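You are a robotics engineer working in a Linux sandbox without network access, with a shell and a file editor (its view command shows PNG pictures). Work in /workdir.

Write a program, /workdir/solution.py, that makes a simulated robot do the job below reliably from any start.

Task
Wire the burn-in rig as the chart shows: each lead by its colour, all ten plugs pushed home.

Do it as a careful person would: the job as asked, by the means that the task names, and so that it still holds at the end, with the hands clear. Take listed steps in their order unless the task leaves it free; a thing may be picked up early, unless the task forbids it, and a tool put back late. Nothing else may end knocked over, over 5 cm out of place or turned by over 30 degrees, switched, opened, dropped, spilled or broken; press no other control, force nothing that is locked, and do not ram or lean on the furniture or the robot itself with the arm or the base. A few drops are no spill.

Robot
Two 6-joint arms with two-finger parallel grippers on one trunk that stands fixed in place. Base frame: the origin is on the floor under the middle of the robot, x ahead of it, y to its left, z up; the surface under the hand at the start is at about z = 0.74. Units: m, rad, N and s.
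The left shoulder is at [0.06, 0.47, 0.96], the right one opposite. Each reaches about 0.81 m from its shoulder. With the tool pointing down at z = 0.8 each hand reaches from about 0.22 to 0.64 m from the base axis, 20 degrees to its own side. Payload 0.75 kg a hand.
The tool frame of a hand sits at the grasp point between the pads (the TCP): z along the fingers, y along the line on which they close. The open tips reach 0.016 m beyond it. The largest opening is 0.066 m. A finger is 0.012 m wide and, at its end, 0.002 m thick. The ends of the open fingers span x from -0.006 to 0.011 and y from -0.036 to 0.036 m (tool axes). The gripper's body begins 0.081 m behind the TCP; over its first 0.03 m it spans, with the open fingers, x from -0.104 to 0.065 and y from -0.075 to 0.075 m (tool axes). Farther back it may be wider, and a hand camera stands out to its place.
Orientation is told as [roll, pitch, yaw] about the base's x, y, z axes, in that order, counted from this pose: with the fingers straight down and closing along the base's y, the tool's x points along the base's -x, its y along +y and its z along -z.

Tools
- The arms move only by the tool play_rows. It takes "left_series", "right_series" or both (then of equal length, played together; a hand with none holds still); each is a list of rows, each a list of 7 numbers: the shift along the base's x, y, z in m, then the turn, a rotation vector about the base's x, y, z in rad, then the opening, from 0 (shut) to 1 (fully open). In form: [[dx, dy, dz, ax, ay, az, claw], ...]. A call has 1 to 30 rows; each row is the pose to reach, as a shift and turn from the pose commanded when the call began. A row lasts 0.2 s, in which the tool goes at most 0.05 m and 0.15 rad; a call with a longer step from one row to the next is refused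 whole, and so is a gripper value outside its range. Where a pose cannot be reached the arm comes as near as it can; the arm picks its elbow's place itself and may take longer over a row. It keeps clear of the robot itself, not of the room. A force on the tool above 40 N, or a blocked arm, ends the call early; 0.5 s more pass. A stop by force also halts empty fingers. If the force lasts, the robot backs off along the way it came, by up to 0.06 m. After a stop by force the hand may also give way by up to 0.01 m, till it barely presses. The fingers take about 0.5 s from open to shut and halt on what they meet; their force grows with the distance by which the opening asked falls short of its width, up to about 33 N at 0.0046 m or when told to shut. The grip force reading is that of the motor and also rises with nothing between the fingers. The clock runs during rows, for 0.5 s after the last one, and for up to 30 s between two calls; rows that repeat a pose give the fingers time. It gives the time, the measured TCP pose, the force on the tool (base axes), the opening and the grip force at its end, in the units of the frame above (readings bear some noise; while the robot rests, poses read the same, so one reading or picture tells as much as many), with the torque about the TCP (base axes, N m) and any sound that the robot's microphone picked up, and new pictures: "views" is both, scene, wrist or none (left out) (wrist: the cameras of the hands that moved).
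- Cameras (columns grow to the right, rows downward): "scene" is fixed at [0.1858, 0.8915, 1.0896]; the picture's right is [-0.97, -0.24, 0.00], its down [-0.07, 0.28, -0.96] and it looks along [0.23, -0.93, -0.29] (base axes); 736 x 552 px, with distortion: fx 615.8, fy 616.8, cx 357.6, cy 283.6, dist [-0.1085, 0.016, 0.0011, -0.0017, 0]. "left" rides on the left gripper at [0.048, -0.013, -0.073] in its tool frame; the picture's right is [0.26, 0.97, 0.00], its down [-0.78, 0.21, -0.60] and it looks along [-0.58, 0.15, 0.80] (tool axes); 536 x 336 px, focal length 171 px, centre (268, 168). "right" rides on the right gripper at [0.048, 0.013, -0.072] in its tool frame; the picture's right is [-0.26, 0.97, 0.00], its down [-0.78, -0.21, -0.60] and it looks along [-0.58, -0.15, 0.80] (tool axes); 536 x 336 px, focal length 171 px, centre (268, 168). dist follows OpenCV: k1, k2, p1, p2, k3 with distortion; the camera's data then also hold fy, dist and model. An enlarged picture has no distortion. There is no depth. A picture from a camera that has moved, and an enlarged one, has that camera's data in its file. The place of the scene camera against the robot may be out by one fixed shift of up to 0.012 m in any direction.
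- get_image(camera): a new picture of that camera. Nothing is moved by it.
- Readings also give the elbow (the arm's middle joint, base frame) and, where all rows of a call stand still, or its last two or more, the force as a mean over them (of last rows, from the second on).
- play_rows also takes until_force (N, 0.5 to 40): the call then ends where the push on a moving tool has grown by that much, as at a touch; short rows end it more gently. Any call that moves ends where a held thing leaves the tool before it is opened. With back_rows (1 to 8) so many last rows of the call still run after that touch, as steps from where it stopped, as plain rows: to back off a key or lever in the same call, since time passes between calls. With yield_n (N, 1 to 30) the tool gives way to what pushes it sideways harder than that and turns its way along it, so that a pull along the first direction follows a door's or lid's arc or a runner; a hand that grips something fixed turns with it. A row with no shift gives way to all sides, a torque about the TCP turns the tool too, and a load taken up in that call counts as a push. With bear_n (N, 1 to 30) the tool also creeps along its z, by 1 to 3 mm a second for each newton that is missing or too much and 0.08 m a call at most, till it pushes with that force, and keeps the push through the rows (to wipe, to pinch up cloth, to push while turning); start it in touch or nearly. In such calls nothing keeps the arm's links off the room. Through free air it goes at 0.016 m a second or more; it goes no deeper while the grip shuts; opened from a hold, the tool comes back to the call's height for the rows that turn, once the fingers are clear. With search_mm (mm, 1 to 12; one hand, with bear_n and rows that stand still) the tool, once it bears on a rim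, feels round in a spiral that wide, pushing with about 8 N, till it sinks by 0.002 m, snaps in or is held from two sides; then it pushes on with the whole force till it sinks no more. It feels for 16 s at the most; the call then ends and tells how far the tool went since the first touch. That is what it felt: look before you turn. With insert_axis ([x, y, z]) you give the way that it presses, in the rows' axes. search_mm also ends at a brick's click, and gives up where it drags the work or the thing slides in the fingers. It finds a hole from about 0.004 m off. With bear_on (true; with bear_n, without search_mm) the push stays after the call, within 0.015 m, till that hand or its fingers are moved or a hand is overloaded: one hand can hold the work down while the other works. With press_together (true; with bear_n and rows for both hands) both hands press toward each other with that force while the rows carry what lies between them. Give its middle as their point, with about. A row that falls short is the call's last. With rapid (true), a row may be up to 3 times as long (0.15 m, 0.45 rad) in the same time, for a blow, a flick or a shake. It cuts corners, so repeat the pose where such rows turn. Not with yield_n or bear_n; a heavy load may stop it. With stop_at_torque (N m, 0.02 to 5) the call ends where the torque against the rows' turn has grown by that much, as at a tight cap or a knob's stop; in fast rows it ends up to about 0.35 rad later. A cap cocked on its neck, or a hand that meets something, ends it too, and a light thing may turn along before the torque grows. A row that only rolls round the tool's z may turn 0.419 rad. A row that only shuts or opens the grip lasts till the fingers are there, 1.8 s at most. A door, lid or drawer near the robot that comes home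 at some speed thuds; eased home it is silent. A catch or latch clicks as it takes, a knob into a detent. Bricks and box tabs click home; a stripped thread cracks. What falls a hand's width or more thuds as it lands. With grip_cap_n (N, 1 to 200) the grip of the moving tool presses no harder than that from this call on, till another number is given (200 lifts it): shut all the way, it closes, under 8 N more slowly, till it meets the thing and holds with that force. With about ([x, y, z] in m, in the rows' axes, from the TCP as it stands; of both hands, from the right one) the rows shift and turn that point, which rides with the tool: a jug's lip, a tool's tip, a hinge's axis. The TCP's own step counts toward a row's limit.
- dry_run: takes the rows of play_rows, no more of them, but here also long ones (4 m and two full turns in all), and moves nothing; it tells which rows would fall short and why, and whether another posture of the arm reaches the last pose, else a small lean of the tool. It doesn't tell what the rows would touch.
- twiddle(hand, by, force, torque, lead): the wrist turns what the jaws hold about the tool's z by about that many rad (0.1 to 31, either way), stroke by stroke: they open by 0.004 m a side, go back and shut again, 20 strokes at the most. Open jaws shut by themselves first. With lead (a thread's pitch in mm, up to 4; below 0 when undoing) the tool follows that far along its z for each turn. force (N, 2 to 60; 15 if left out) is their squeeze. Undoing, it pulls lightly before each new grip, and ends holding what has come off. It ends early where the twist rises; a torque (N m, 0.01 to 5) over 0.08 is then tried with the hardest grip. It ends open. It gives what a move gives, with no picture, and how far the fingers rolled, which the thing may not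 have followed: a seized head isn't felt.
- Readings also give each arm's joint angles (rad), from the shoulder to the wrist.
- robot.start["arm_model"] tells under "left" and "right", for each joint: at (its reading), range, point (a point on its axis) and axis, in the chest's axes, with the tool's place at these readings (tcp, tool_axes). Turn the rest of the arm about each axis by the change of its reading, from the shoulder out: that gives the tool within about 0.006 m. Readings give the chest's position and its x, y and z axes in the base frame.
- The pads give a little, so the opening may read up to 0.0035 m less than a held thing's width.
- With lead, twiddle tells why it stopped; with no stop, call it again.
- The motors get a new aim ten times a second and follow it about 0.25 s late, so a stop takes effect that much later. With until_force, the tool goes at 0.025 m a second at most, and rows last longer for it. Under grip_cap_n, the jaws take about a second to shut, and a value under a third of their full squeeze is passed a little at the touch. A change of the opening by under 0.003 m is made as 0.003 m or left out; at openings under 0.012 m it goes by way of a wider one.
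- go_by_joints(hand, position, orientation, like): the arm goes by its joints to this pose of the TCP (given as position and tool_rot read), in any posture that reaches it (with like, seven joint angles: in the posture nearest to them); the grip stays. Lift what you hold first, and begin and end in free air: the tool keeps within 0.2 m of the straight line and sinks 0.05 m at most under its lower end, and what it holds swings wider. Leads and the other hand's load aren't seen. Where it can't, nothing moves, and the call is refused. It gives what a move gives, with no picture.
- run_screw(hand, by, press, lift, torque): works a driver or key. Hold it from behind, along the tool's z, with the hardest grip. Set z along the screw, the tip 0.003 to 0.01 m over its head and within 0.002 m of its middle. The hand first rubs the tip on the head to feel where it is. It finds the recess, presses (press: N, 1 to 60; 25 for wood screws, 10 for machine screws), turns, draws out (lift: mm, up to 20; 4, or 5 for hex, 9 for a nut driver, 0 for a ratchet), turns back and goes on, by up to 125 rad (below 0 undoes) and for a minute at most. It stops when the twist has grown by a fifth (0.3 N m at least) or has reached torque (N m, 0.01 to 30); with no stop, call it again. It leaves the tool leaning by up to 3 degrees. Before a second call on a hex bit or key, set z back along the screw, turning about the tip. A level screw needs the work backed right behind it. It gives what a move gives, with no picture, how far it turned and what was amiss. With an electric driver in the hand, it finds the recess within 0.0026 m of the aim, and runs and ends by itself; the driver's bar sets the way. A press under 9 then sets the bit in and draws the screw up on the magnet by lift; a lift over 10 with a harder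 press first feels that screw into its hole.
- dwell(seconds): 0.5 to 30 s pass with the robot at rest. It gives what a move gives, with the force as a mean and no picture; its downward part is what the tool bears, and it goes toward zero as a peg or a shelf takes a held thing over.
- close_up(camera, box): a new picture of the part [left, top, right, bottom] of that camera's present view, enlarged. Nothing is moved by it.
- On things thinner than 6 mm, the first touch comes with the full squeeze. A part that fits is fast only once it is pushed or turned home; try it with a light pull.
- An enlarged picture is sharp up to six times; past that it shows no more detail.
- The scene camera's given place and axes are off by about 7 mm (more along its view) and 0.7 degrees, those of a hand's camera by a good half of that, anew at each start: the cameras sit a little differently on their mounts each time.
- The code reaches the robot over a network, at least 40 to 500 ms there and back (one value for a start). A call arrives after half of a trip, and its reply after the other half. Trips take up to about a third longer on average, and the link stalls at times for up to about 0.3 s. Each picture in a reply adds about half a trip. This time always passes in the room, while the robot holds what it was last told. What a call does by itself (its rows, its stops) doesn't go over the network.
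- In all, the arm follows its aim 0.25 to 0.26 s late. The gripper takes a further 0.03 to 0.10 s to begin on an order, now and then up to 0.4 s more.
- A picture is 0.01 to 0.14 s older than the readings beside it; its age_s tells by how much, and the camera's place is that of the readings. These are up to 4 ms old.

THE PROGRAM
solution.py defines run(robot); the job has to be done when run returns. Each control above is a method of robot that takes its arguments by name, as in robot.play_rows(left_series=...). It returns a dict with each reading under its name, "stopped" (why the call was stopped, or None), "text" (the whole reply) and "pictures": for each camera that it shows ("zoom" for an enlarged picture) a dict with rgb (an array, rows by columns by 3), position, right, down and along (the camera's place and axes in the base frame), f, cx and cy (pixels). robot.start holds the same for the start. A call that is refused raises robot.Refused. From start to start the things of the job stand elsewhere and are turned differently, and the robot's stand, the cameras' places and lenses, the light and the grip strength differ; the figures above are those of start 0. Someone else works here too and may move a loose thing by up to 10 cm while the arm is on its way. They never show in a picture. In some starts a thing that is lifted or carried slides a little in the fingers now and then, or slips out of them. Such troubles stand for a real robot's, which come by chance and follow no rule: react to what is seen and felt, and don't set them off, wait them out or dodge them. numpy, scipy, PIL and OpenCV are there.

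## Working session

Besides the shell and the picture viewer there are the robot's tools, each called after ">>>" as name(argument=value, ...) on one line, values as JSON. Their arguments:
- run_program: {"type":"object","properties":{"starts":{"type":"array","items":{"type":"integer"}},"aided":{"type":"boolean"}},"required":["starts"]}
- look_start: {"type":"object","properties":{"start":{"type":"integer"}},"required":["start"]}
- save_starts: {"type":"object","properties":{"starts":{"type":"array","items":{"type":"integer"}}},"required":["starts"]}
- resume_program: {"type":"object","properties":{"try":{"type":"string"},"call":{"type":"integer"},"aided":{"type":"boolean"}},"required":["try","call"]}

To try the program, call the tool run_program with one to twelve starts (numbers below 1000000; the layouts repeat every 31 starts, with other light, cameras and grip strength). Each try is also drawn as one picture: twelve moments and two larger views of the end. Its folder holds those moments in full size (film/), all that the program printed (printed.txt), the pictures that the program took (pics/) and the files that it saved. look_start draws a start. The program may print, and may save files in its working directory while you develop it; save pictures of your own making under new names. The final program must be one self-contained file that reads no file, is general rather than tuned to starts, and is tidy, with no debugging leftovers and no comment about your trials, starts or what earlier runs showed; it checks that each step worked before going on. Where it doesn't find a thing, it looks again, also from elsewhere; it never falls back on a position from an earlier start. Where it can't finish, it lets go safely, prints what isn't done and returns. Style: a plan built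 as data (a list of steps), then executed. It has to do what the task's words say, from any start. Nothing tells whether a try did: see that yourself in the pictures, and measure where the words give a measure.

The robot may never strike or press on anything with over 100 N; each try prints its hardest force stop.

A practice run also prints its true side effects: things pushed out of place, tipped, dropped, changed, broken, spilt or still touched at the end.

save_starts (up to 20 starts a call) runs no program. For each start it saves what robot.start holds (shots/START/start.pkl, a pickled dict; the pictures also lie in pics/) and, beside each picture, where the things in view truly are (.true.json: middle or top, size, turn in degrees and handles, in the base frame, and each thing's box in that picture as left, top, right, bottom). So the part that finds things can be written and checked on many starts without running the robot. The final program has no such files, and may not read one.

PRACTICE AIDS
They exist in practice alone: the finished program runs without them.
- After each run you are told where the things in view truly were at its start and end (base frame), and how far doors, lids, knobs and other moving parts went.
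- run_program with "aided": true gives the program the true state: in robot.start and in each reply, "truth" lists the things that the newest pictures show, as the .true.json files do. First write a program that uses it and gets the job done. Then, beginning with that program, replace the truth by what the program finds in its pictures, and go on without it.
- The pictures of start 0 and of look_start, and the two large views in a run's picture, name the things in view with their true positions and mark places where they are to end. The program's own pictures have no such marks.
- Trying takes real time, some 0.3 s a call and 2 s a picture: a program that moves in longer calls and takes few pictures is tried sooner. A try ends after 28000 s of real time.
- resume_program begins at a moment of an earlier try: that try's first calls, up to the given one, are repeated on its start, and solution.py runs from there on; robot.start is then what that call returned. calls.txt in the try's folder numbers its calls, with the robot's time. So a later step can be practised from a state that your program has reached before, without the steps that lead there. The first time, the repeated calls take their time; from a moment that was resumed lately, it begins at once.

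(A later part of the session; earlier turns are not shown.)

View /workdir/v/t.png

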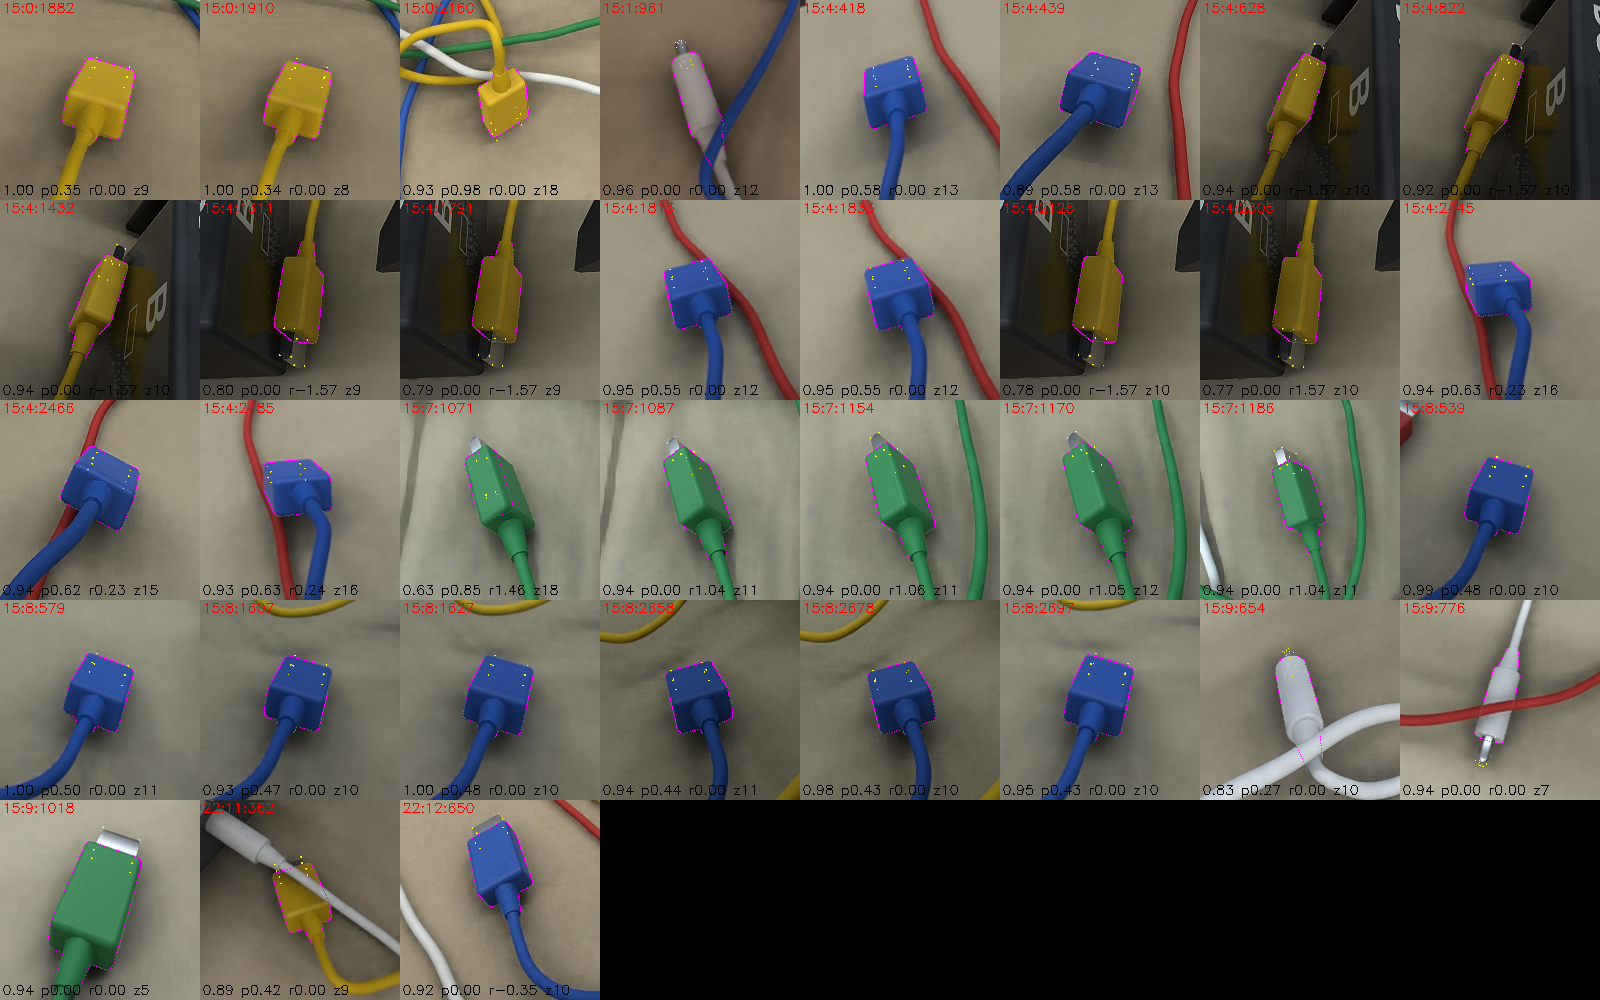

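```bash
cd /workdir && wc -l src/*.py && cat dev.sh && cat src/a_base.py src/c_arm.py
```

```text
  181 src/a_base.py
  205 src/b_rig.py
  267 src/c_arm.py
   61 src/d_hand.py
  146 src/e_plug.py
  130 src/f_find.py
   81 src/fb_chart.py
  160 src/g_plan.py
  416 src/h_job.py
   59 src/z_run.py
 1706 total
cd /workdir && python tools/build.py solution.py src/[a-y]*.py tools/rec.py src/z_run.py tools/wrap.py && python -c "import solution"
import collections
import itertools
import math
import re  # DEV

import cv2
import numpy as np
from scipy.spatial.transform import Rotation

MM = 0.001
TABLE = 0.74
X, Y, Z = np.eye(3)
trace = lambda *a: None  # DEV


# ---------------------------------------------------------------- poses

def unit(v):
    return v / np.maximum(np.linalg.norm(v, axis=-1, keepdims=True), 1e-12)


def turn(vector):
    return cv2.Rodrigues(np.asarray(vector, float))[0]


def turn_of(matrix):
    return Rotation.from_matrix(matrix).as_rotvec()


def pose(place=(0, 0, 0), axes=None):
    out = np.eye(4)
    out[:3, 3] = place
    if axes is not None:
        out[:3, :3] = axes
    return out


def inverse(frame):
    return pose(-frame[:3, :3].T @ frame[:3, 3], frame[:3, :3].T)


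def carry(frame, points):
    return np.asarray(points, float) @ frame[:3, :3].T + frame[:3, 3]


def shifted(frame, shift):
    return pose(frame[:3, 3] + shift, frame[:3, :3])


def slide(shift):
    return np.r_[shift, 0, 0, 0]


def nudged(frame, step, pivot=None):
    """The frame shifted by step[:3] and turned by step[3:] about the pivot (its own origin if none)."""
    pivot = frame[:3, 3] if pivot is None else pivot
    spin = turn(step[3:])
    return pose(pivot + spin @ (frame[:3, 3] - pivot) + step[:3], spin @ frame[:3, :3])


def step_between(start, end, pivot=None):
    """The step for which nudged(start, step, pivot) is end."""
    pivot = start[:3, 3] if pivot is None else pivot
    spin = end[:3, :3] @ start[:3, :3].T
    return np.r_[end[:3, 3] - pivot - spin @ (start[:3, 3] - pivot), turn_of(spin)]


def tool_axes(heading, lean=0.0):
    """Fingers down, the camera looking along the heading, the tips leaning that way."""
    return turn(heading * Z) @ turn(-lean * Y) @ np.diag([-1.0, 1.0, -1.0])


def heading_of(vector):
    return math.atan2(vector[1], vector[0])


def wrapped(angle):
    return (angle + math.pi) % (2 * math.pi) - math.pi


# ---------------------------------------------------------------- pictures

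class Picture:
    """One image with its lens; points are given in the camera's own axes."""

    def __init__(self, data):
        self.rgb = np.asarray(data['rgb'], np.float32)
        self.grey = self.rgb.mean(2)
        self.focal = float(data['f'])
        self.centre = np.array([data['cx'], data['cy']], float) - 0.5
        self.size = np.array(self.grey.shape[::-1])
        axes = np.array([data['right'], data['down'], data['along']], float).T
        self.stated = pose(data['position'], Rotation.from_matrix(axes).as_matrix())

    def pixels(self, points):
        return points[..., :2] / np.maximum(points[..., 2:], 1e-3) * self.focal + self.centre

    def rays(self, pixels):
        flat = (np.asarray(pixels, float) - self.centre) / self.focal
        return np.concatenate([flat, np.ones_like(flat[..., :1])], -1)

    def shows(self, points, margin=0.0):
        pixels = self.pixels(points)
        return (points[..., 2] > 0.02) & ((pixels >= margin) & (pixels <= self.size - 1 - margin)).all(-1)


def sample(image, pixels):
    pixels = np.asarray(pixels, np.float32)
    return cv2.remap(image, pixels[..., 0], pixels[..., 1], cv2.INTER_LINEAR, borderMode=cv2.BORDER_REPLICATE)


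def flattened(picture, camera, corner, across, down, size):
    """The picture redrawn on the plane corner + column * across + row * down, and where it covers it."""
    lens = np.array([[picture.focal, 0, picture.centre[0]], [0, picture.focal, picture.centre[1]], [0, 0, 1]])
    warp = lens @ camera[:3, :3].T @ np.c_[across, down, corner - camera[:3, 3]]
    image = cv2.warpPerspective(picture.rgb, warp, size, flags=cv2.INTER_LINEAR | cv2.WARP_INVERSE_MAP)
    seen = cv2.warpPerspective(np.ones(picture.grey.shape, np.uint8), warp, size,
                               flags=cv2.INTER_NEAREST | cv2.WARP_INVERSE_MAP)
    depth = warp[2, 0] * np.arange(size[0]) + warp[2, 1] * np.arange(size[1])[:, None] + warp[2, 2]
    seen = (seen > 0) & (depth > 0)
    return image * seen[..., None], seen


def nearest_edges(image, pixels, normals, reach, least):
    """How far along each normal the image rises most steeply, and whether it rises by at least that much."""
    steps = np.arange(-int(reach) - 2, int(reach) + 3, dtype=float)
    line = pixels[:, None] + normals[:, None] * steps[:, None]
    side = normals[:, None, ::-1] * [0.7, -0.7]
    profile = (sample(image, line - side) + sample(image, line) + sample(image, line + side)) / 3
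    rise = profile[:, 2:] - profile[:, :-2]
    peak = (rise[:, 1:-1] >= rise[:, :-2]) & (rise[:, 1:-1] >= rise[:, 2:])
    best = np.argmax(np.where(peak, rise[:, 1:-1], 0) / (1 + (steps[2:-2] / (reach + 0.5)) ** 2), 1)
    rows = np.arange(len(best))
    before, top, after = rise[rows, best], rise[rows, best + 1], rise[rows, best + 2]
    fraction = 0.5 * (before - after) / np.minimum(before - 2 * top + after, -1e-6)
    return steps[2:-2][best] + np.clip(fraction, -0.5, 0.5), peak[rows, best] & (top > least)


def fit_camera(prior, pivot, spread, measure, reaches, guess=None):
    """Refine the camera's pose against a model until the model's edges lie on the picture's.

    measure(camera, reach) yields (picture, model points, normals, offsets, weights).  spread is the prior's
    information matrix about the pivot.  Returns the pose, the information that the pictures gave, and the
    number of edge points that agree.
    """
    camera, gained, agreeing = prior if guess is None else guess, np.zeros((6, 6)), 0
    for reach in reaches:
        slopes, misses, weights, widths = [], [], [], []
        for picture, points, normals, offsets, weight in measure(camera, reach):
            local = carry(inverse(camera), points)
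            scale = picture.focal / local[:, 2]
            pull = np.c_[normals, -(normals * local[:, :2]).sum(1) / local[:, 2]] * scale[:, None] @ camera[:3, :3].T
            slopes.append(-np.c_[pull, np.cross(points - pivot, pull)])
            misses.append(offsets)
            weights.append(weight / (0.3 ** 2 + (0.15 * MM * scale) ** 2))
            widths.append(np.maximum(0.8, 0.35 * reach * scale))
        if not slopes:
            return prior, np.zeros((6, 6)), 0
        slopes, misses, weights, widths = map(np.concatenate, (slopes, misses, weights, widths))
        moved, step = step_between(prior, camera, pivot), np.zeros(6)
        for _ in range(5):
            left = (misses - slopes @ step) / widths
            trust = weights / (1 + left ** 2) ** 2
            gained = slopes.T @ (slopes * trust[:, None])
            step = np.linalg.solve(gained + spread, slopes.T @ (trust * misses) - spread @ moved)
        camera, agreeing = nudged(camera, step, pivot), int((abs(left) < 1).sum())
    return camera, gained, agreeing


def likely_poses(picture, camera, pivot, doubt, points, grain, agreement, keep=3):
    """Camera poses within the doubt that suit the picture best, tried in steps of about `grain` pixels."""
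    pixels = picture.pixels(carry(inverse(camera), points))
    root = np.linalg.cholesky(doubt)
    slopes = np.stack([(picture.pixels(carry(inverse(nudged(camera, 0.01 * step, pivot)), points)) - pixels).ravel()
                       for step in root.T]) / 0.01
    modes, sizes, _ = np.linalg.svd(slopes / math.sqrt(len(points)), full_matrices=False)
    counts = np.minimum(2.5 * sizes[:4] / (1.5 * grain), [15, 15, 3, 1]).round().astype(int)
    grids = [np.linspace(-2.5, 2.5, 2 * count + 1) if count else [0.0] for count in counts]
    trials = np.stack(np.meshgrid(*grids), -1).reshape(-1, 4) @ modes[:, :4].T
    score = agreement(pixels + (trials @ slopes).reshape(len(trials), -1, 2), grain) - 0.004 * (trials ** 2).sum(1)
    return [nudged(camera, root @ trials[index], pivot) for index in np.argsort(-score)[:keep]]
from b_rig import *
# ---------------------------------------------------------------- arms

JOINTS = [0, 1, 3, 4, 5, 6]
FULL_GAP = 66 * MM
# What is unknown of an arm: six joint offsets, a shift of its readings, and the seat of its camera.
ARM_SPREAD = np.r_[0.025, 0.012, 0.012, 0.06, 0.04, 0.06, [1.5 * MM] * 3, [6 * MM] * 3, [0.008] * 3]
# The joints' stiffness in N m to the radian, and how far the first may lag before the arm counts as blocked.
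STIFFNESS = np.array([74, 200, 200, 25, 47, 15])
LONGEST_LAG = 0.114
SIGHTING_NOISE = np.diag([(0.3 * MM) ** 2] * 3 + [0.002 ** 2] * 3)


def loosened(information, times=1):
    """The information that is left once the noise of a sighting is allowed for."""
    return np.linalg.solve(np.eye(6) + information @ SIGHTING_NOISE * times, information)


def twists(axes, points, pivot):
    """The steps about the pivot that unit turns about these lines make, as columns."""
    return np.c_[np.cross(axes, pivot - points), axes].T


class Arm:
    """One arm.  Its poses are the true ones in the rig's frame, unless they are called read or commanded."""

    def __init__(self, robot, side):
        self.robot, self.side, self.sign = robot, side, 1 if side == 'left' else -1
        model, chest = robot.start['arm_model'][side], pose(robot.start['chest position'])
        self.axes = unit(np.array(model['axis'], float)[JOINTS])
        self.points = carry(chest, np.array(model['point'])[JOINTS])
        self.zero = np.array(model['at'])[JOINTS]
        self.limits = np.array(model['range'])[JOINTS]
        self.flange = chest @ pose(model['tcp'], Rotation.from_matrix(np.transpose(model['tool_axes'])).as_matrix())
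        self.span = np.linalg.norm(self.points[[2, 4]] - self.points[[1, 2]], axis=1).sum()
        self.errors = np.zeros(len(ARM_SPREAD))
        self.base = np.eye(4)
        self.take(robot.start)
        self.command, self.opening = self.read, FULL_GAP
        self.lens = Picture(robot.start['pictures'][side])
        self.stated_seat = inverse(self.read) @ self.lens.stated
        self.table = np.full(3, 150.0)

    def take(self, reply):
        axes = Rotation.from_euler('xyz', reply[self.side + '_tool_rot']).as_matrix() @ tool_axes(0)
        self.read = pose(reply[self.side + '_position'], axes)
        self.joints = np.array(reply[self.side + '_joint angles'])[JOINTS]
        self.gap = reply[self.side + '_finger_gap']
        self.force = np.array(reply.get(self.side + '_mean force', reply[self.side + '_wrist_force']))
        self.heard_snap = 'snap' in str(reply.get('heard'))
        self.reply = reply

    def chain(self, joints):
        """The joints' axes, points on them, and the tool, in the base frame."""
        frame, axes, points = np.eye(4), [], []
        for axis, point, angle in zip(self.axes, self.points, joints - self.zero):
            axes.append(frame[:3, :3] @ axis)
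            points.append(carry(frame, point))
            spin = turn(axis * angle)
            frame = frame @ pose(point - spin @ point, spin)
        return np.array(axes), np.array(points), frame @ self.flange

    def true_tool(self, joints, read):
        correction = self.chain(joints + self.errors[:6])[2] @ inverse(self.chain(joints)[2])
        return self.base @ shifted(correction @ read, self.errors[6:9])

    @property
    def tool(self):
        return self.true_tool(self.joints, self.read)

    @property
    def seat(self):
        return nudged(self.stated_seat, self.errors[9:])

    @property
    def camera(self):
        return self.tool @ self.seat

    def wrist(self, tool):
        """The wrist's place from the shoulder, for a pose of the tool in the base frame."""
        return carry(tool @ inverse(self.flange), self.points[4]) - self.points[1]

    def leashed(self, goal):
        """A goal in the base frame, drawn toward the shoulder as far as keeps the elbow bent."""
        wrist = self.wrist(goal)
        return shifted(goal, -unit(wrist) * max(0, np.linalg.norm(wrist) - self.span + 18 * MM))

    def joints_for(self, target, exact=True):
        """What the joints read when the tool is at the target (or, if not exact, stretched toward it), or None."""
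        wanted = shifted(inverse(self.base) @ target, -self.errors[6:9])
        goal = self.leashed(wanted)
        if exact and not np.allclose(goal, wanted):
            return None
        bearing = heading_of(self.wrist(goal))
        joints = self.zero.copy()
        joints[0] += (bearing - heading_of(self.points[4] - self.points[1])) * self.axes[0, 2]
        joints[5] = wrapped(heading_of(goal[:3, 1]) - math.pi / 2 - bearing) * self.sign
        for _ in range(30):
            axes, points, tool = self.chain(joints)
            miss = step_between(tool, goal)
            if abs(miss).max() < 2e-5:
                inside = (joints > self.limits[:, 0] + 0.1) & (joints < self.limits[:, 1] - 0.1)
                return joints - self.errors[:6] if inside.all() else None
            slopes = twists(axes, points, tool[:3, 3])
            step = np.linalg.solve(slopes.T @ slopes + 1e-5 * np.eye(6), slopes.T @ miss)
            joints += step / max(1.0, abs(step).max() / 0.4)
        return None

    def play(self, commands, rest=1, **options):
        """Run through the commanded poses and stay at the last one for some rows; False if it was stopped."""
        commands = list(commands) + commands[-1:] * rest
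        for first in range(0, len(commands), 20):
            part = commands[first:first + 20]
            rows = [[*map(float, step_between(self.command, command)), self.opening / FULL_GAP] for command in part]
            self.take(self.robot.play_rows(**{self.side + '_series': rows}, **options))
            self.command = part[-1]
            if self.reply['stopped'] or any('out of reach' in key for key in self.reply):
                self.command = self.read
                return False
        return True

    def line(self, start, end, pace):
        step = step_between(start, end)
        count = max(1, math.ceil(np.linalg.norm(step[:3]) / pace), math.ceil(np.linalg.norm(step[3:]) / 0.13))
        return [nudged(start, step * (row + 1) / count) for row in range(count)]

    def travel(self, *targets, rise=0.0, pace=0.04):
        """Rise, then go through the targets on straight lines, turning the way that the joints allow."""
        self.command = nudged(self.command, 0.3 * step_between(self.command, self.read))
        commands, start = self.line(self.command, shifted(self.command, max(0, rise) * Z), pace), self.joints
        for target in targets:
            end = self.joints_for(target, exact=False)
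            if end is None:
                return False
            origin, goal = commands[-1][:3, 3], self.chain(end)[2][:3, 3]
            count = 1 + int(abs(end - start).max() / 1.5)
            for part in np.arange(1, count + 1) / count:
                axes = self.chain(start + (end - start) * part)[2][:3, :3]
                commands += self.line(commands[-1], pose(origin + (goal - origin) * part, axes), pace)
            start = end
        return self.play([self.leashed(command) for command in commands], rest=2)

    def shift(self, step, pace=0.02, **options):
        """Move the commanded pose by a step in the rig's frame."""
        change = (np.reshape(step, (2, 3)) @ self.base[:3, :3]).ravel()
        return self.play(self.line(self.command, nudged(self.command, change), pace), **options)

    def settle(self, target, within=1.0 * MM, tries=4):
        """Correct the command until the soft joints have brought the tool to the target."""
        for _ in range(tries):
            miss = step_between(self.tool, target)
            if np.linalg.norm(miss[:3]) < within and np.linalg.norm(miss[3:]) < within / 0.06:
                return True
            if not self.shift(0.85 * miss):
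                return False
        return False

    def push(self, forces, in_line):
        """Push along the rig's x with one force after another while in_line() holds; whether something snapped.

        A plain shift of the command would press mostly sideways, as the arm is far stiffer along itself than across.
        So each joint is strained by its share of the force, with no more side force than spares the first joint.
        """
        ahead, across = self.base[0, :3], -self.sign * self.base[1, :3]
        start, command, joints = self.read, self.command, self.joints
        axes, points, tool = self.chain(joints)
        slopes = twists(axes, points, tool[:3, 3])
        trim, advance, snapped = np.zeros(6), np.zeros(3), False
        for force in forces:
            for side_force in np.arange(0, 25, 0.5):
                wanted = force * ahead + side_force * across
                strain = np.linalg.solve(slopes, slide(advance)) + (slide(wanted) + trim) @ slopes / STIFFNESS
                goal = self.chain(joints + strain)[2] @ inverse(tool) @ command
                if abs(heading_of(self.wrist(goal)) - heading_of(self.wrist(self.read))) < LONGEST_LAG:
                    break
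            going = self.play(self.line(self.command, goal, 0.012), rest=3)
            moved, snapped = step_between(start, self.read), self.heard_snap
            trace('push', force, side_force, moved / MM, self.force, trim, self.gap / MM, self.reply.get('heard'), str(self.reply['stopped'])[26:70])  # DEV
            if not going:
                return snapped
            advance = ahead * (moved[:3] @ ahead)
            trim += np.r_[0.3 * (wanted + self.force), -4 * moved[3:]]
            if snapped or not in_line():
                break
        self.play(self.line(self.command, shifted(command, advance), 0.015))
        return snapped or self.heard_snap

    def grip(self, gap):
        self.opening = gap
        return self.play([self.command], rest=4)

    def look(self):
        reply = self.robot.get_image(camera=self.side)
        return Picture(reply['pictures'][self.side])

    def zoom(self, points):
        """An enlarged picture of the part of the wide one that holds the points."""
        lens = self.lens
        pixels = np.clip(lens.pixels(carry(inverse(self.camera), points)), 0, lens.size)
        low, high = pixels.min(0) - 4, pixels.max(0) + 4
        half = lens.size / 2 * np.clip(((high - low) / lens.size).max(), 1 / 6, 1)
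        middle = np.clip((low + high) / 2, half, lens.size - half)
        reply = self.robot.close_up(camera=self.side, box=[*map(float, middle - half), *map(float, middle + half)])
        return Picture(reply['pictures']['zoom'])


class Calibration:
    """Where the rig stands and how each arm misreads itself, fitted to all sightings of the rig's print."""

    def __init__(self, arms):
        self.arms, self.sightings = arms, []
        self.values = np.zeros(4 + len(arms) * len(ARM_SPREAD))
        self.prior = np.diag(np.r_[1, 1, 3 * MM, 1, np.tile(ARM_SPREAD, len(arms))] ** -2.0)
        self.pull = np.zeros(len(self.values))
        self.covariance = np.linalg.inv(self.prior)
        self.spread_out()

    def columns(self, arm):
        return 4 + len(ARM_SPREAD) * self.arms.index(arm) + np.arange(len(ARM_SPREAD))

    def spread_out(self):
        for arm in self.arms:
            arm.base = inverse(pose(self.values[:3] + TABLE * Z, turn(self.values[3] * Z)))
            arm.errors = self.values[self.columns(arm)]

    def place_rig(self, rig):
        self.values[:4] = [*rig[:2, 3], 0, heading_of(rig[:3, 0])]
        self.spread_out()

    def predict(self, arm, joints, read, pivot):
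        """The camera's pose, and how it moves about the pivot with each unknown."""
        tool = arm.true_tool(joints, read)
        camera, spin = tool @ arm.seat, arm.base[:3, :3]
        axes, points, _ = arm.chain(joints + arm.errors[:6])
        slopes = np.zeros((6, len(self.values)))
        slopes[:3, :3], slopes[:, 3:4] = -spin, twists(-Z[None], np.zeros(3), pivot)
        slopes[:, self.columns(arm)] = np.c_[
            twists(axes @ spin.T, carry(arm.base, points), pivot), np.r_[spin, np.zeros((3, 3))],
            np.r_[tool[:3, :3], np.zeros((3, 3))], twists(tool[:3, :3].T, camera[:3, 3], pivot)]
        return camera, slopes

    def doubt(self, arm, pivot):
        slopes = self.predict(arm, arm.joints, arm.read, pivot)[1]
        return slopes @ self.covariance @ slopes.T + SIGHTING_NOISE

    def add_sighting(self, arm, camera, information, pivot):
        self.sightings.append((arm, arm.joints, arm.read, camera, loosened(information), pivot))
        self.refit()

    def add_seat(self, arm, seat, information):
        columns = self.columns(arm)[9:]
        self.prior[np.ix_(columns, columns)] += information
        self.pull[columns] += information @ step_between(arm.stated_seat, seat)
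        self.refit()

    def refit(self):
        for _ in range(3):
            normal, push = self.prior.copy(), self.pull - self.prior @ self.values
            for arm, joints, read, seen, information, pivot in self.sightings:
                camera, slopes = self.predict(arm, joints, read, pivot)
                miss = step_between(camera, seen, pivot)
                weight = information / (1 + miss @ information @ miss / 30)
                normal += slopes.T @ weight @ slopes
                push += slopes.T @ weight @ miss
            self.covariance = np.linalg.inv(normal)
            self.values += self.covariance @ push
            self.spread_out()
```

```bash
cd /workdir && cat src/e_plug.py src/f_find.py
```

```text
from d_hand import *
# ---------------------------------------------------------------- plugs

# How much of each colour there is in a pixel, once the table has been made grey.
TINTS = {'red': (1, -1, 0), 'yellow': (0, 1, -1), 'green': (-1, 1, 0), 'blue': (-1, 0, 1), 'white': (-1, 0, 1)}
PLUG_HEIGHT = 6 * MM
MIDDLE = -14 * MM * X


def lathed(*rings):
    angles = np.linspace(0, 2 * math.pi, 16, endpoint=False)
    return np.concatenate([np.c_[np.full(16, x), r * np.cos(angles), r * np.sin(angles)] for x, r in rings]) * MM


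def rounded(back, front, half_width, half_height, radius):
    ball = unit(np.mgrid[0:3, 0:3, 0:3].reshape(3, -1).T[1:].astype(float)) * radius
    corner = ball + np.array([(front - back) / 2, half_width, half_height]) - radius
    signs = np.mgrid[-1:2:2, -1:2:2, -1:2:2].reshape(3, -1).T
    return ((corner * signs[:, None]).reshape(-1, 3) + (front + back) / 2 * X) * MM


class Shape:
    """A plug's convex parts.  Its frame lies where the nose leaves the body, with x along the nose."""

    def __init__(self, body, sleeve, nose):
        self.body, self.sleeve, self.nose = body, sleeve, nose
        self.half_width, self.half_height, self.nose_length = body[:, 1].max(), body[:, 2].max(), nose[:, 0].max()


FLAT = Shape(rounded(-27.6, 0, 9.8, 5.8, 1.9), lathed((-27.6, 4.3), (-38.5, 2.85)), rounded(-1, 8.5, 7, 2.25, 0.3))
ROUND = Shape(lathed((0, 5.9), (-27, 5.9)), lathed((-27, 5.0), (-38.5, 2.5)), lathed((-1, 2.5), (9, 2.5), (10, 1.0)))


def shape_of(colour):
    return ROUND if colour == 'white' else FLAT


def inside(polygon, pixels, margin):
    polygon = np.asarray(polygon, np.float32)
    return np.array([cv2.pointPolygonTest(polygon, (float(u), float(v)), True) > -margin for u, v in pixels], bool)


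def plug_lines(picture, camera, shape):
    """Points on the outline of the plug's coloured parts, their pixels, and normals that point inward."""
    parts, hulls = [shape.body, shape.sleeve], []
    for part in parts:
        pixels = picture.pixels(carry(inverse(camera), part))
        order = cv2.convexHull(pixels.astype(np.float32), returnPoints=False).ravel()
        hulls.append((part[order], pixels[order]))
    points, normals = [], []
    for (corners, pixels), (_, other) in zip(hulls, hulls[::-1]):
        sides, spans = np.roll(corners, -1, 0) - corners, np.roll(pixels, -1, 0) - pixels
        lengths = np.linalg.norm(sides, axis=1)
        ends = np.cumsum(lengths)
        marks = np.arange(0.5 * MM, ends[-1], 0.8 * MM)
        side = np.searchsorted(ends, marks)
        found = corners[side] + sides[side] * (1 - (ends[side] - marks) / lengths[side])[:, None]
        inward = unit(spans[side])[:, ::-1] * [-1, 1]
        cord = (found[:, 0] < shape.sleeve[:, 0].min() + 0.3 * MM)
        kept = ~cord & ~inside(other, picture.pixels(carry(inverse(camera), found)), 1.5)
        points.append(found[kept])
        normals.append(inward[kept])
    points = np.concatenate(points)
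    return points, picture.pixels(carry(inverse(camera), points)), np.concatenate(normals)


def table_colour(picture, camera):
    """The bare table's colour in a picture, or None if it shows too little of it."""
    points = np.mgrid[-0.26:-0.01:40j, -0.6:0.7:200j, 0:1].reshape(3, -1).T
    local = carry(inverse(camera), points)
    pixels = picture.pixels(local[picture.shows(local)])
    if len(pixels) < 20:
        return None
    colours = sample(picture.rgb, pixels[None])[0]
    red, green, blue = colours.T
    beige = colours[(red > 1.02 * blue) & (green > blue) & (red < 1.6 * blue) & (green > 50)]
    return np.median(beige, 0) if len(beige) >= 10 else None


def colour_maps(image):
    """For each lead's colour, how surely a pixel has it; the image is scaled so that the table reads 1."""
    red, green, blue = cv2.split(image / (image.sum(2, keepdims=True) + np.float32(0.25)))
    maps = {'red': (red - np.maximum(green, blue) - 0.06) / 0.1,
            'yellow': np.minimum(np.minimum(red, green) - blue - 0.06, 0.22 - red + green) / 0.1,
            'green': np.minimum((green - red - 0.06) / 0.08, (green - blue) / 0.04),
            'blue': (blue - np.maximum(red, green) - 0.09) / 0.08,
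            'white': np.minimum((image[..., 2] - image[..., 0] - 0.04) / 0.12, (image[..., 0] - 0.6) / 0.25)}
    return {colour: np.clip(value, 0, 1) for colour, value in maps.items()}


class View:
    """A hand's picture, with where it was taken from and what the fingers and the leads cover in it."""

    def __init__(self, arm, picture):
        self.picture, self.camera, self.seat, self.gap = picture, arm.camera, arm.seat, arm.gap
        table = table_colour(picture, self.camera)
        self.table = arm.table = arm.table if table is None else table
        self.maps = colour_maps(picture.rgb / self.table)

    def behind_fingers(self, local):
        """Which of the points, given in the camera's axes, the fingers hide."""
        picture, seat = self.picture, self.seat
        hidden, in_tool = np.zeros(len(local), bool), carry(seat, local)
        for side in (1, -1):
            outline = picture.pixels(carry(inverse(seat), (FINGER_OUTLINE * MM + self.gap / 2 * Y) * [1, side, 1]))
            beyond_pad = [side * p[..., 1] - self.gap / 2 - 0.106 * (16 * MM - p[..., 2]) for p in (in_tool, seat[:3, 3])]
            covered = inside(outline, picture.pixels(local), 0.004 * picture.focal)
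            hidden |= covered & ((beyond_pad[0] > 0.3 * MM) | (beyond_pad[1] > 0))
        return hidden

    def fit_plug(self, colour, guess, doubt):
        """The plug's frame near the guessed one, and the share of its visible outline that agrees.

        The doubt is taken in the plug's axes, about the middle of its body.
        """
        picture, shape, camera = self.picture, shape_of(colour), inverse(guess) @ self.camera
        image = cv2.GaussianBlur(picture.rgb @ np.float32(np.array(TINTS[colour]) * 150 / self.table), (0, 0), 0.8)
        others = np.max([strength for other, strength in self.maps.items() if other != colour], 0) - self.maps[colour]
        scale, full = picture.focal / np.linalg.norm(camera[:3, 3] - MIDDLE), max(12.0, 0.4 * np.percentile(image, 99.7))

        def outline(camera):
            points, pixels, normals = plug_lines(picture, camera, shape)
            local = carry(inverse(camera), points)
            kept = picture.shows(local, 3) & ~self.behind_fingers(local)
            return points[kept], pixels[kept], normals[kept]

        def agreement(pixels, blur):
            smooth = cv2.GaussianBlur(image, (0, 0), blur)
            rise = sample(smooth, pixels + 2 * blur * inward) - sample(smooth, pixels - 2 * blur * inward)
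            return np.clip(rise / full, -1, 1).mean(1)

        def measure(camera, reach):
            points, pixels, normals = outline(camera)
            if len(points):
                offsets, found = nearest_edges(image, pixels, normals, max(1.5, reach * scale), 0.12 * full)
                yield picture, points[found], normals[found], offsets[found], np.full(found.sum(), 0.5)

        points, _, inward = outline(camera)
        if len(points) < 25:
            return guess, 0.0
        likely = likely_poses(picture, camera, MIDDLE, doubt, points, max(0.8, 0.8 * MM * scale), agreement, 1)[0]
        camera, _, agreeing = fit_camera(camera, MIDDLE, np.linalg.inv(doubt), measure,
                                         np.array([3, 2, 1.3, 0.8, 0.5, 0.4]) * MM, likely)
        _, pixels, normals = outline(camera)
        crossed = (sample(others, [pixels + MM * scale * normals]) > 0.5).sum() if len(pixels) else 0
        return self.camera @ inverse(camera), min(1.0, agreeing / max(25, 0.7 * len(pixels), len(pixels) - crossed))
from e_plug import *
# ---------------------------------------------------------------- finding plugs and cords

# The part of the table that is searched, in the rig's frame: x and y of its far left corner, rows and columns.
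MAP_CORNER, MAP_SIZE = np.array([0.16, 0.72, 0]), (560, 1360)


def cells(points):
    """Columns and rows of the table's map, which has one cell to the millimetre."""
    return (MAP_CORNER - np.asarray(points))[..., [1, 0]] / MM


def stencil(shape):
    """Points, in mm from the body's middle, where a plug has its colour (body, cord) and where it has not."""
    half = shape.half_width / MM

    def grid(xs, ys):
        return np.array([(x, y) for x in xs for y in ys], float)

    along = np.linspace(-11, 11, 6)
    return (grid(along, np.linspace(2.5 - half, half - 2.5, 4)), grid(np.linspace(-17, -29, 5), [0]),
            np.r_[grid(along, [-half - 4, half + 4]), grid([-24, -28], [-7, 7])],
            grid([19, 21], [-5, 0, 5]) if shape is FLAT else np.r_[grid([19, 22], [-5.5, 5.5]), grid([28, 31], [0])])


def plug_spots(strength, seen, shapes):
    """Where a colour's map looks like one of the shapes from above: score, column and row of the body, and heading."""
    headings = np.radians(np.arange(0, 360, 6))
    ahead = -np.c_[np.sin(headings), np.cos(headings)]
    axes = np.stack([ahead, ahead[:, ::-1] * [1, -1]], 1)
    shifts = np.mgrid[-10:11:2, -2:3:2].reshape(2, -1).T
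    spots = []
    for shape in shapes:
        smooth = cv2.GaussianBlur(strength, (0, 0), 0.6 * shape.half_width / MM)
        peaks = np.argwhere((smooth > 0.55) & (smooth >= cv2.dilate(smooth, np.ones((9, 9)))))[:, ::-1]
        for peak in peaks[np.argsort(-smooth[peaks[:, 1], peaks[:, 0]])][:40]:
            middles = peak + shifts @ axes
            body, cord, flanks, front = (
                sample(strength, (middles[:, :, None] + (points @ axes)[:, None]).reshape(-1, len(points), 2)).mean(1)
                for points in stencil(shape))
            score = 0.5 * body + 0.2 * cord + 0.3 * np.minimum(body, cord) - 0.8 * flanks - 0.4 * front
            best = np.argmax(score)
            middle, way = middles.reshape(-1, 2)[best], best // len(shifts)
            if score[best] > 0.55 and sample(np.uint8(seen), [middle + np.outer([-30, 30], ahead[way])]).all():
                spots.append((score[best], middle, headings[way]))
    kept = []
    for spot in sorted(spots, key=lambda spot: -spot[0]):
        if all(np.linalg.norm(spot[1] - other[1]) > 20 for other in kept):
            kept.append(spot)
    return kept[:4]


def over_rig(points, margin=0.0):
    return (points[..., 0] > -margin) & (abs(points[..., 1] - np.mean(RIG_ENDS)) < np.ptp(RIG_ENDS) / 2 + margin)


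def map_points(height):
    rows, columns = np.indices(MAP_SIZE, np.float32) * np.float32(MM)
    return np.stack([MAP_CORNER[0] - rows, MAP_CORNER[1] - columns, np.full(MAP_SIZE, height)], -1)


UNDER_RIG = over_rig(map_points(0), -1 * MM)
ON_COLOUR_BAR = (abs(map_points(0) - [0.058, 0, 0]) < [0.014, 0.1, 1]).all(2)
DOCK_TOPS = UNDER_RIG & (abs(abs(map_points(0)[..., 1]) - 0.23) < 0.11)


def attitude(heading, pitch=0.0, roll=0.0):
    """A plug's axes; with a pitch above 0 its nose is down."""
    return turn(heading * Z) @ turn(pitch * Y) @ turn(roll * X)


def plug_frame(middle, axes):
    return pose(middle - axes @ MIDDLE, axes)


class Plug:
    """A plug as seen from the eye, above the floor that it lies on.  Slight tilts are taken for none."""

    def __init__(self, colour, frame, share, floor, eye):
        self.colour, self.shape, self.frame, self.share = colour, shape_of(colour), frame, share
        self.floor, self.eye, self.middle = floor, eye, carry(frame, MIDDLE)
        self.heading, pitch, roll = Rotation.from_matrix(frame[:3, :3]).as_euler('ZYX')
        roll = wrapped(2 * roll) / 2 if self.shape is FLAT else 0.0
        self.pitch, self.roll = (angle if abs(angle) > 0.13 else 0.0 for angle in (pitch, roll))


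def fit_lying_plug(view, rough, slack):
    """The plug near a rough one: lying flat if that suits the picture, else tilted by its cord or on its side.

    The slack, in mm, is how far off its place and its height may be.
    """
    shape, fits = rough.shape, []
    rolls = (0.0, 0.55, -0.55, math.pi / 2) if shape is FLAT else (0.0,)
    for index, (pitch, roll) in enumerate([(0.0, 0.0), *itertools.product((0.1, 0.42, 0.75), rolls)]):
        axes, ray = attitude(rough.heading, pitch, roll), rough.middle - rough.eye
        height = rough.floor - ((np.r_[shape.body, shape.nose] - MIDDLE) @ axes[2]).min()
        guess = plug_frame(rough.middle + ray * (height - rough.middle[2]) / ray[2], axes)
        tilt = 0.15 if index else 0.025 * slack[1]
        doubt = np.diag(np.square([0, 0, 0, tilt if shape is FLAT else 0.001, tilt, 0.12]))
        doubt[:3, :3] = axes.T @ np.diag(np.square(np.array(slack)[[0, 0, 1]] * MM)) @ axes
        frame, share = view.fit_plug(rough.colour, guess, doubt)
        fits.append(Plug(rough.colour, frame, share - 0.05 * (index > 0), rough.floor, view.camera[:3, 3]))
        if fits[-1].share > 0.88:
            break
    return max(fits, key=lambda plug: plug.share)


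def table_maps(view, floor=0.0):
    """Each colour's map of the table, or of the boxes' tops if that is the floor, and which cells the view covers."""
    image, seen = flattened(view.picture, view.camera, MAP_CORNER + (floor + PLUG_HEIGHT) * Z, -MM * Y, -MM * X,
                            MAP_SIZE[::-1])
    maps = colour_maps(image / view.table)
    for colour, strength in maps.items():
        strength *= ~UNDER_RIG if not floor else DOCK_TOPS if colour == 'white' else UNDER_RIG & ~ON_COLOUR_BAR
    return maps, seen


def find_plugs(view, colours, floor=0.0, slack=(3, 0.5)):
    """The plugs of these colours that lie on the table, or on the boxes if their tops are the floor."""
    maps, seen = table_maps(view, floor)
    plugs = []
    for colour in colours:
        for score, (column, row), heading in plug_spots(maps[colour], seen, {shape_of(colour), ROUND}):
            middle = MAP_CORNER + [-row * MM, -column * MM, floor + PLUG_HEIGHT]
            rough = Plug(colour, plug_frame(middle, attitude(heading)), score, floor, view.camera[:3, 3])
            plug = fit_lying_plug(view, rough, slack)
            trace('spot', colour, score, plug.share, plug.frame[:3, 3] / MM, math.degrees(heading), plug.pitch, plug.roll)  # DEV
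            if plug.share + score > (1.56 if colour == 'white' else 1.4):
                plugs.append(plug)
    return plugs
```

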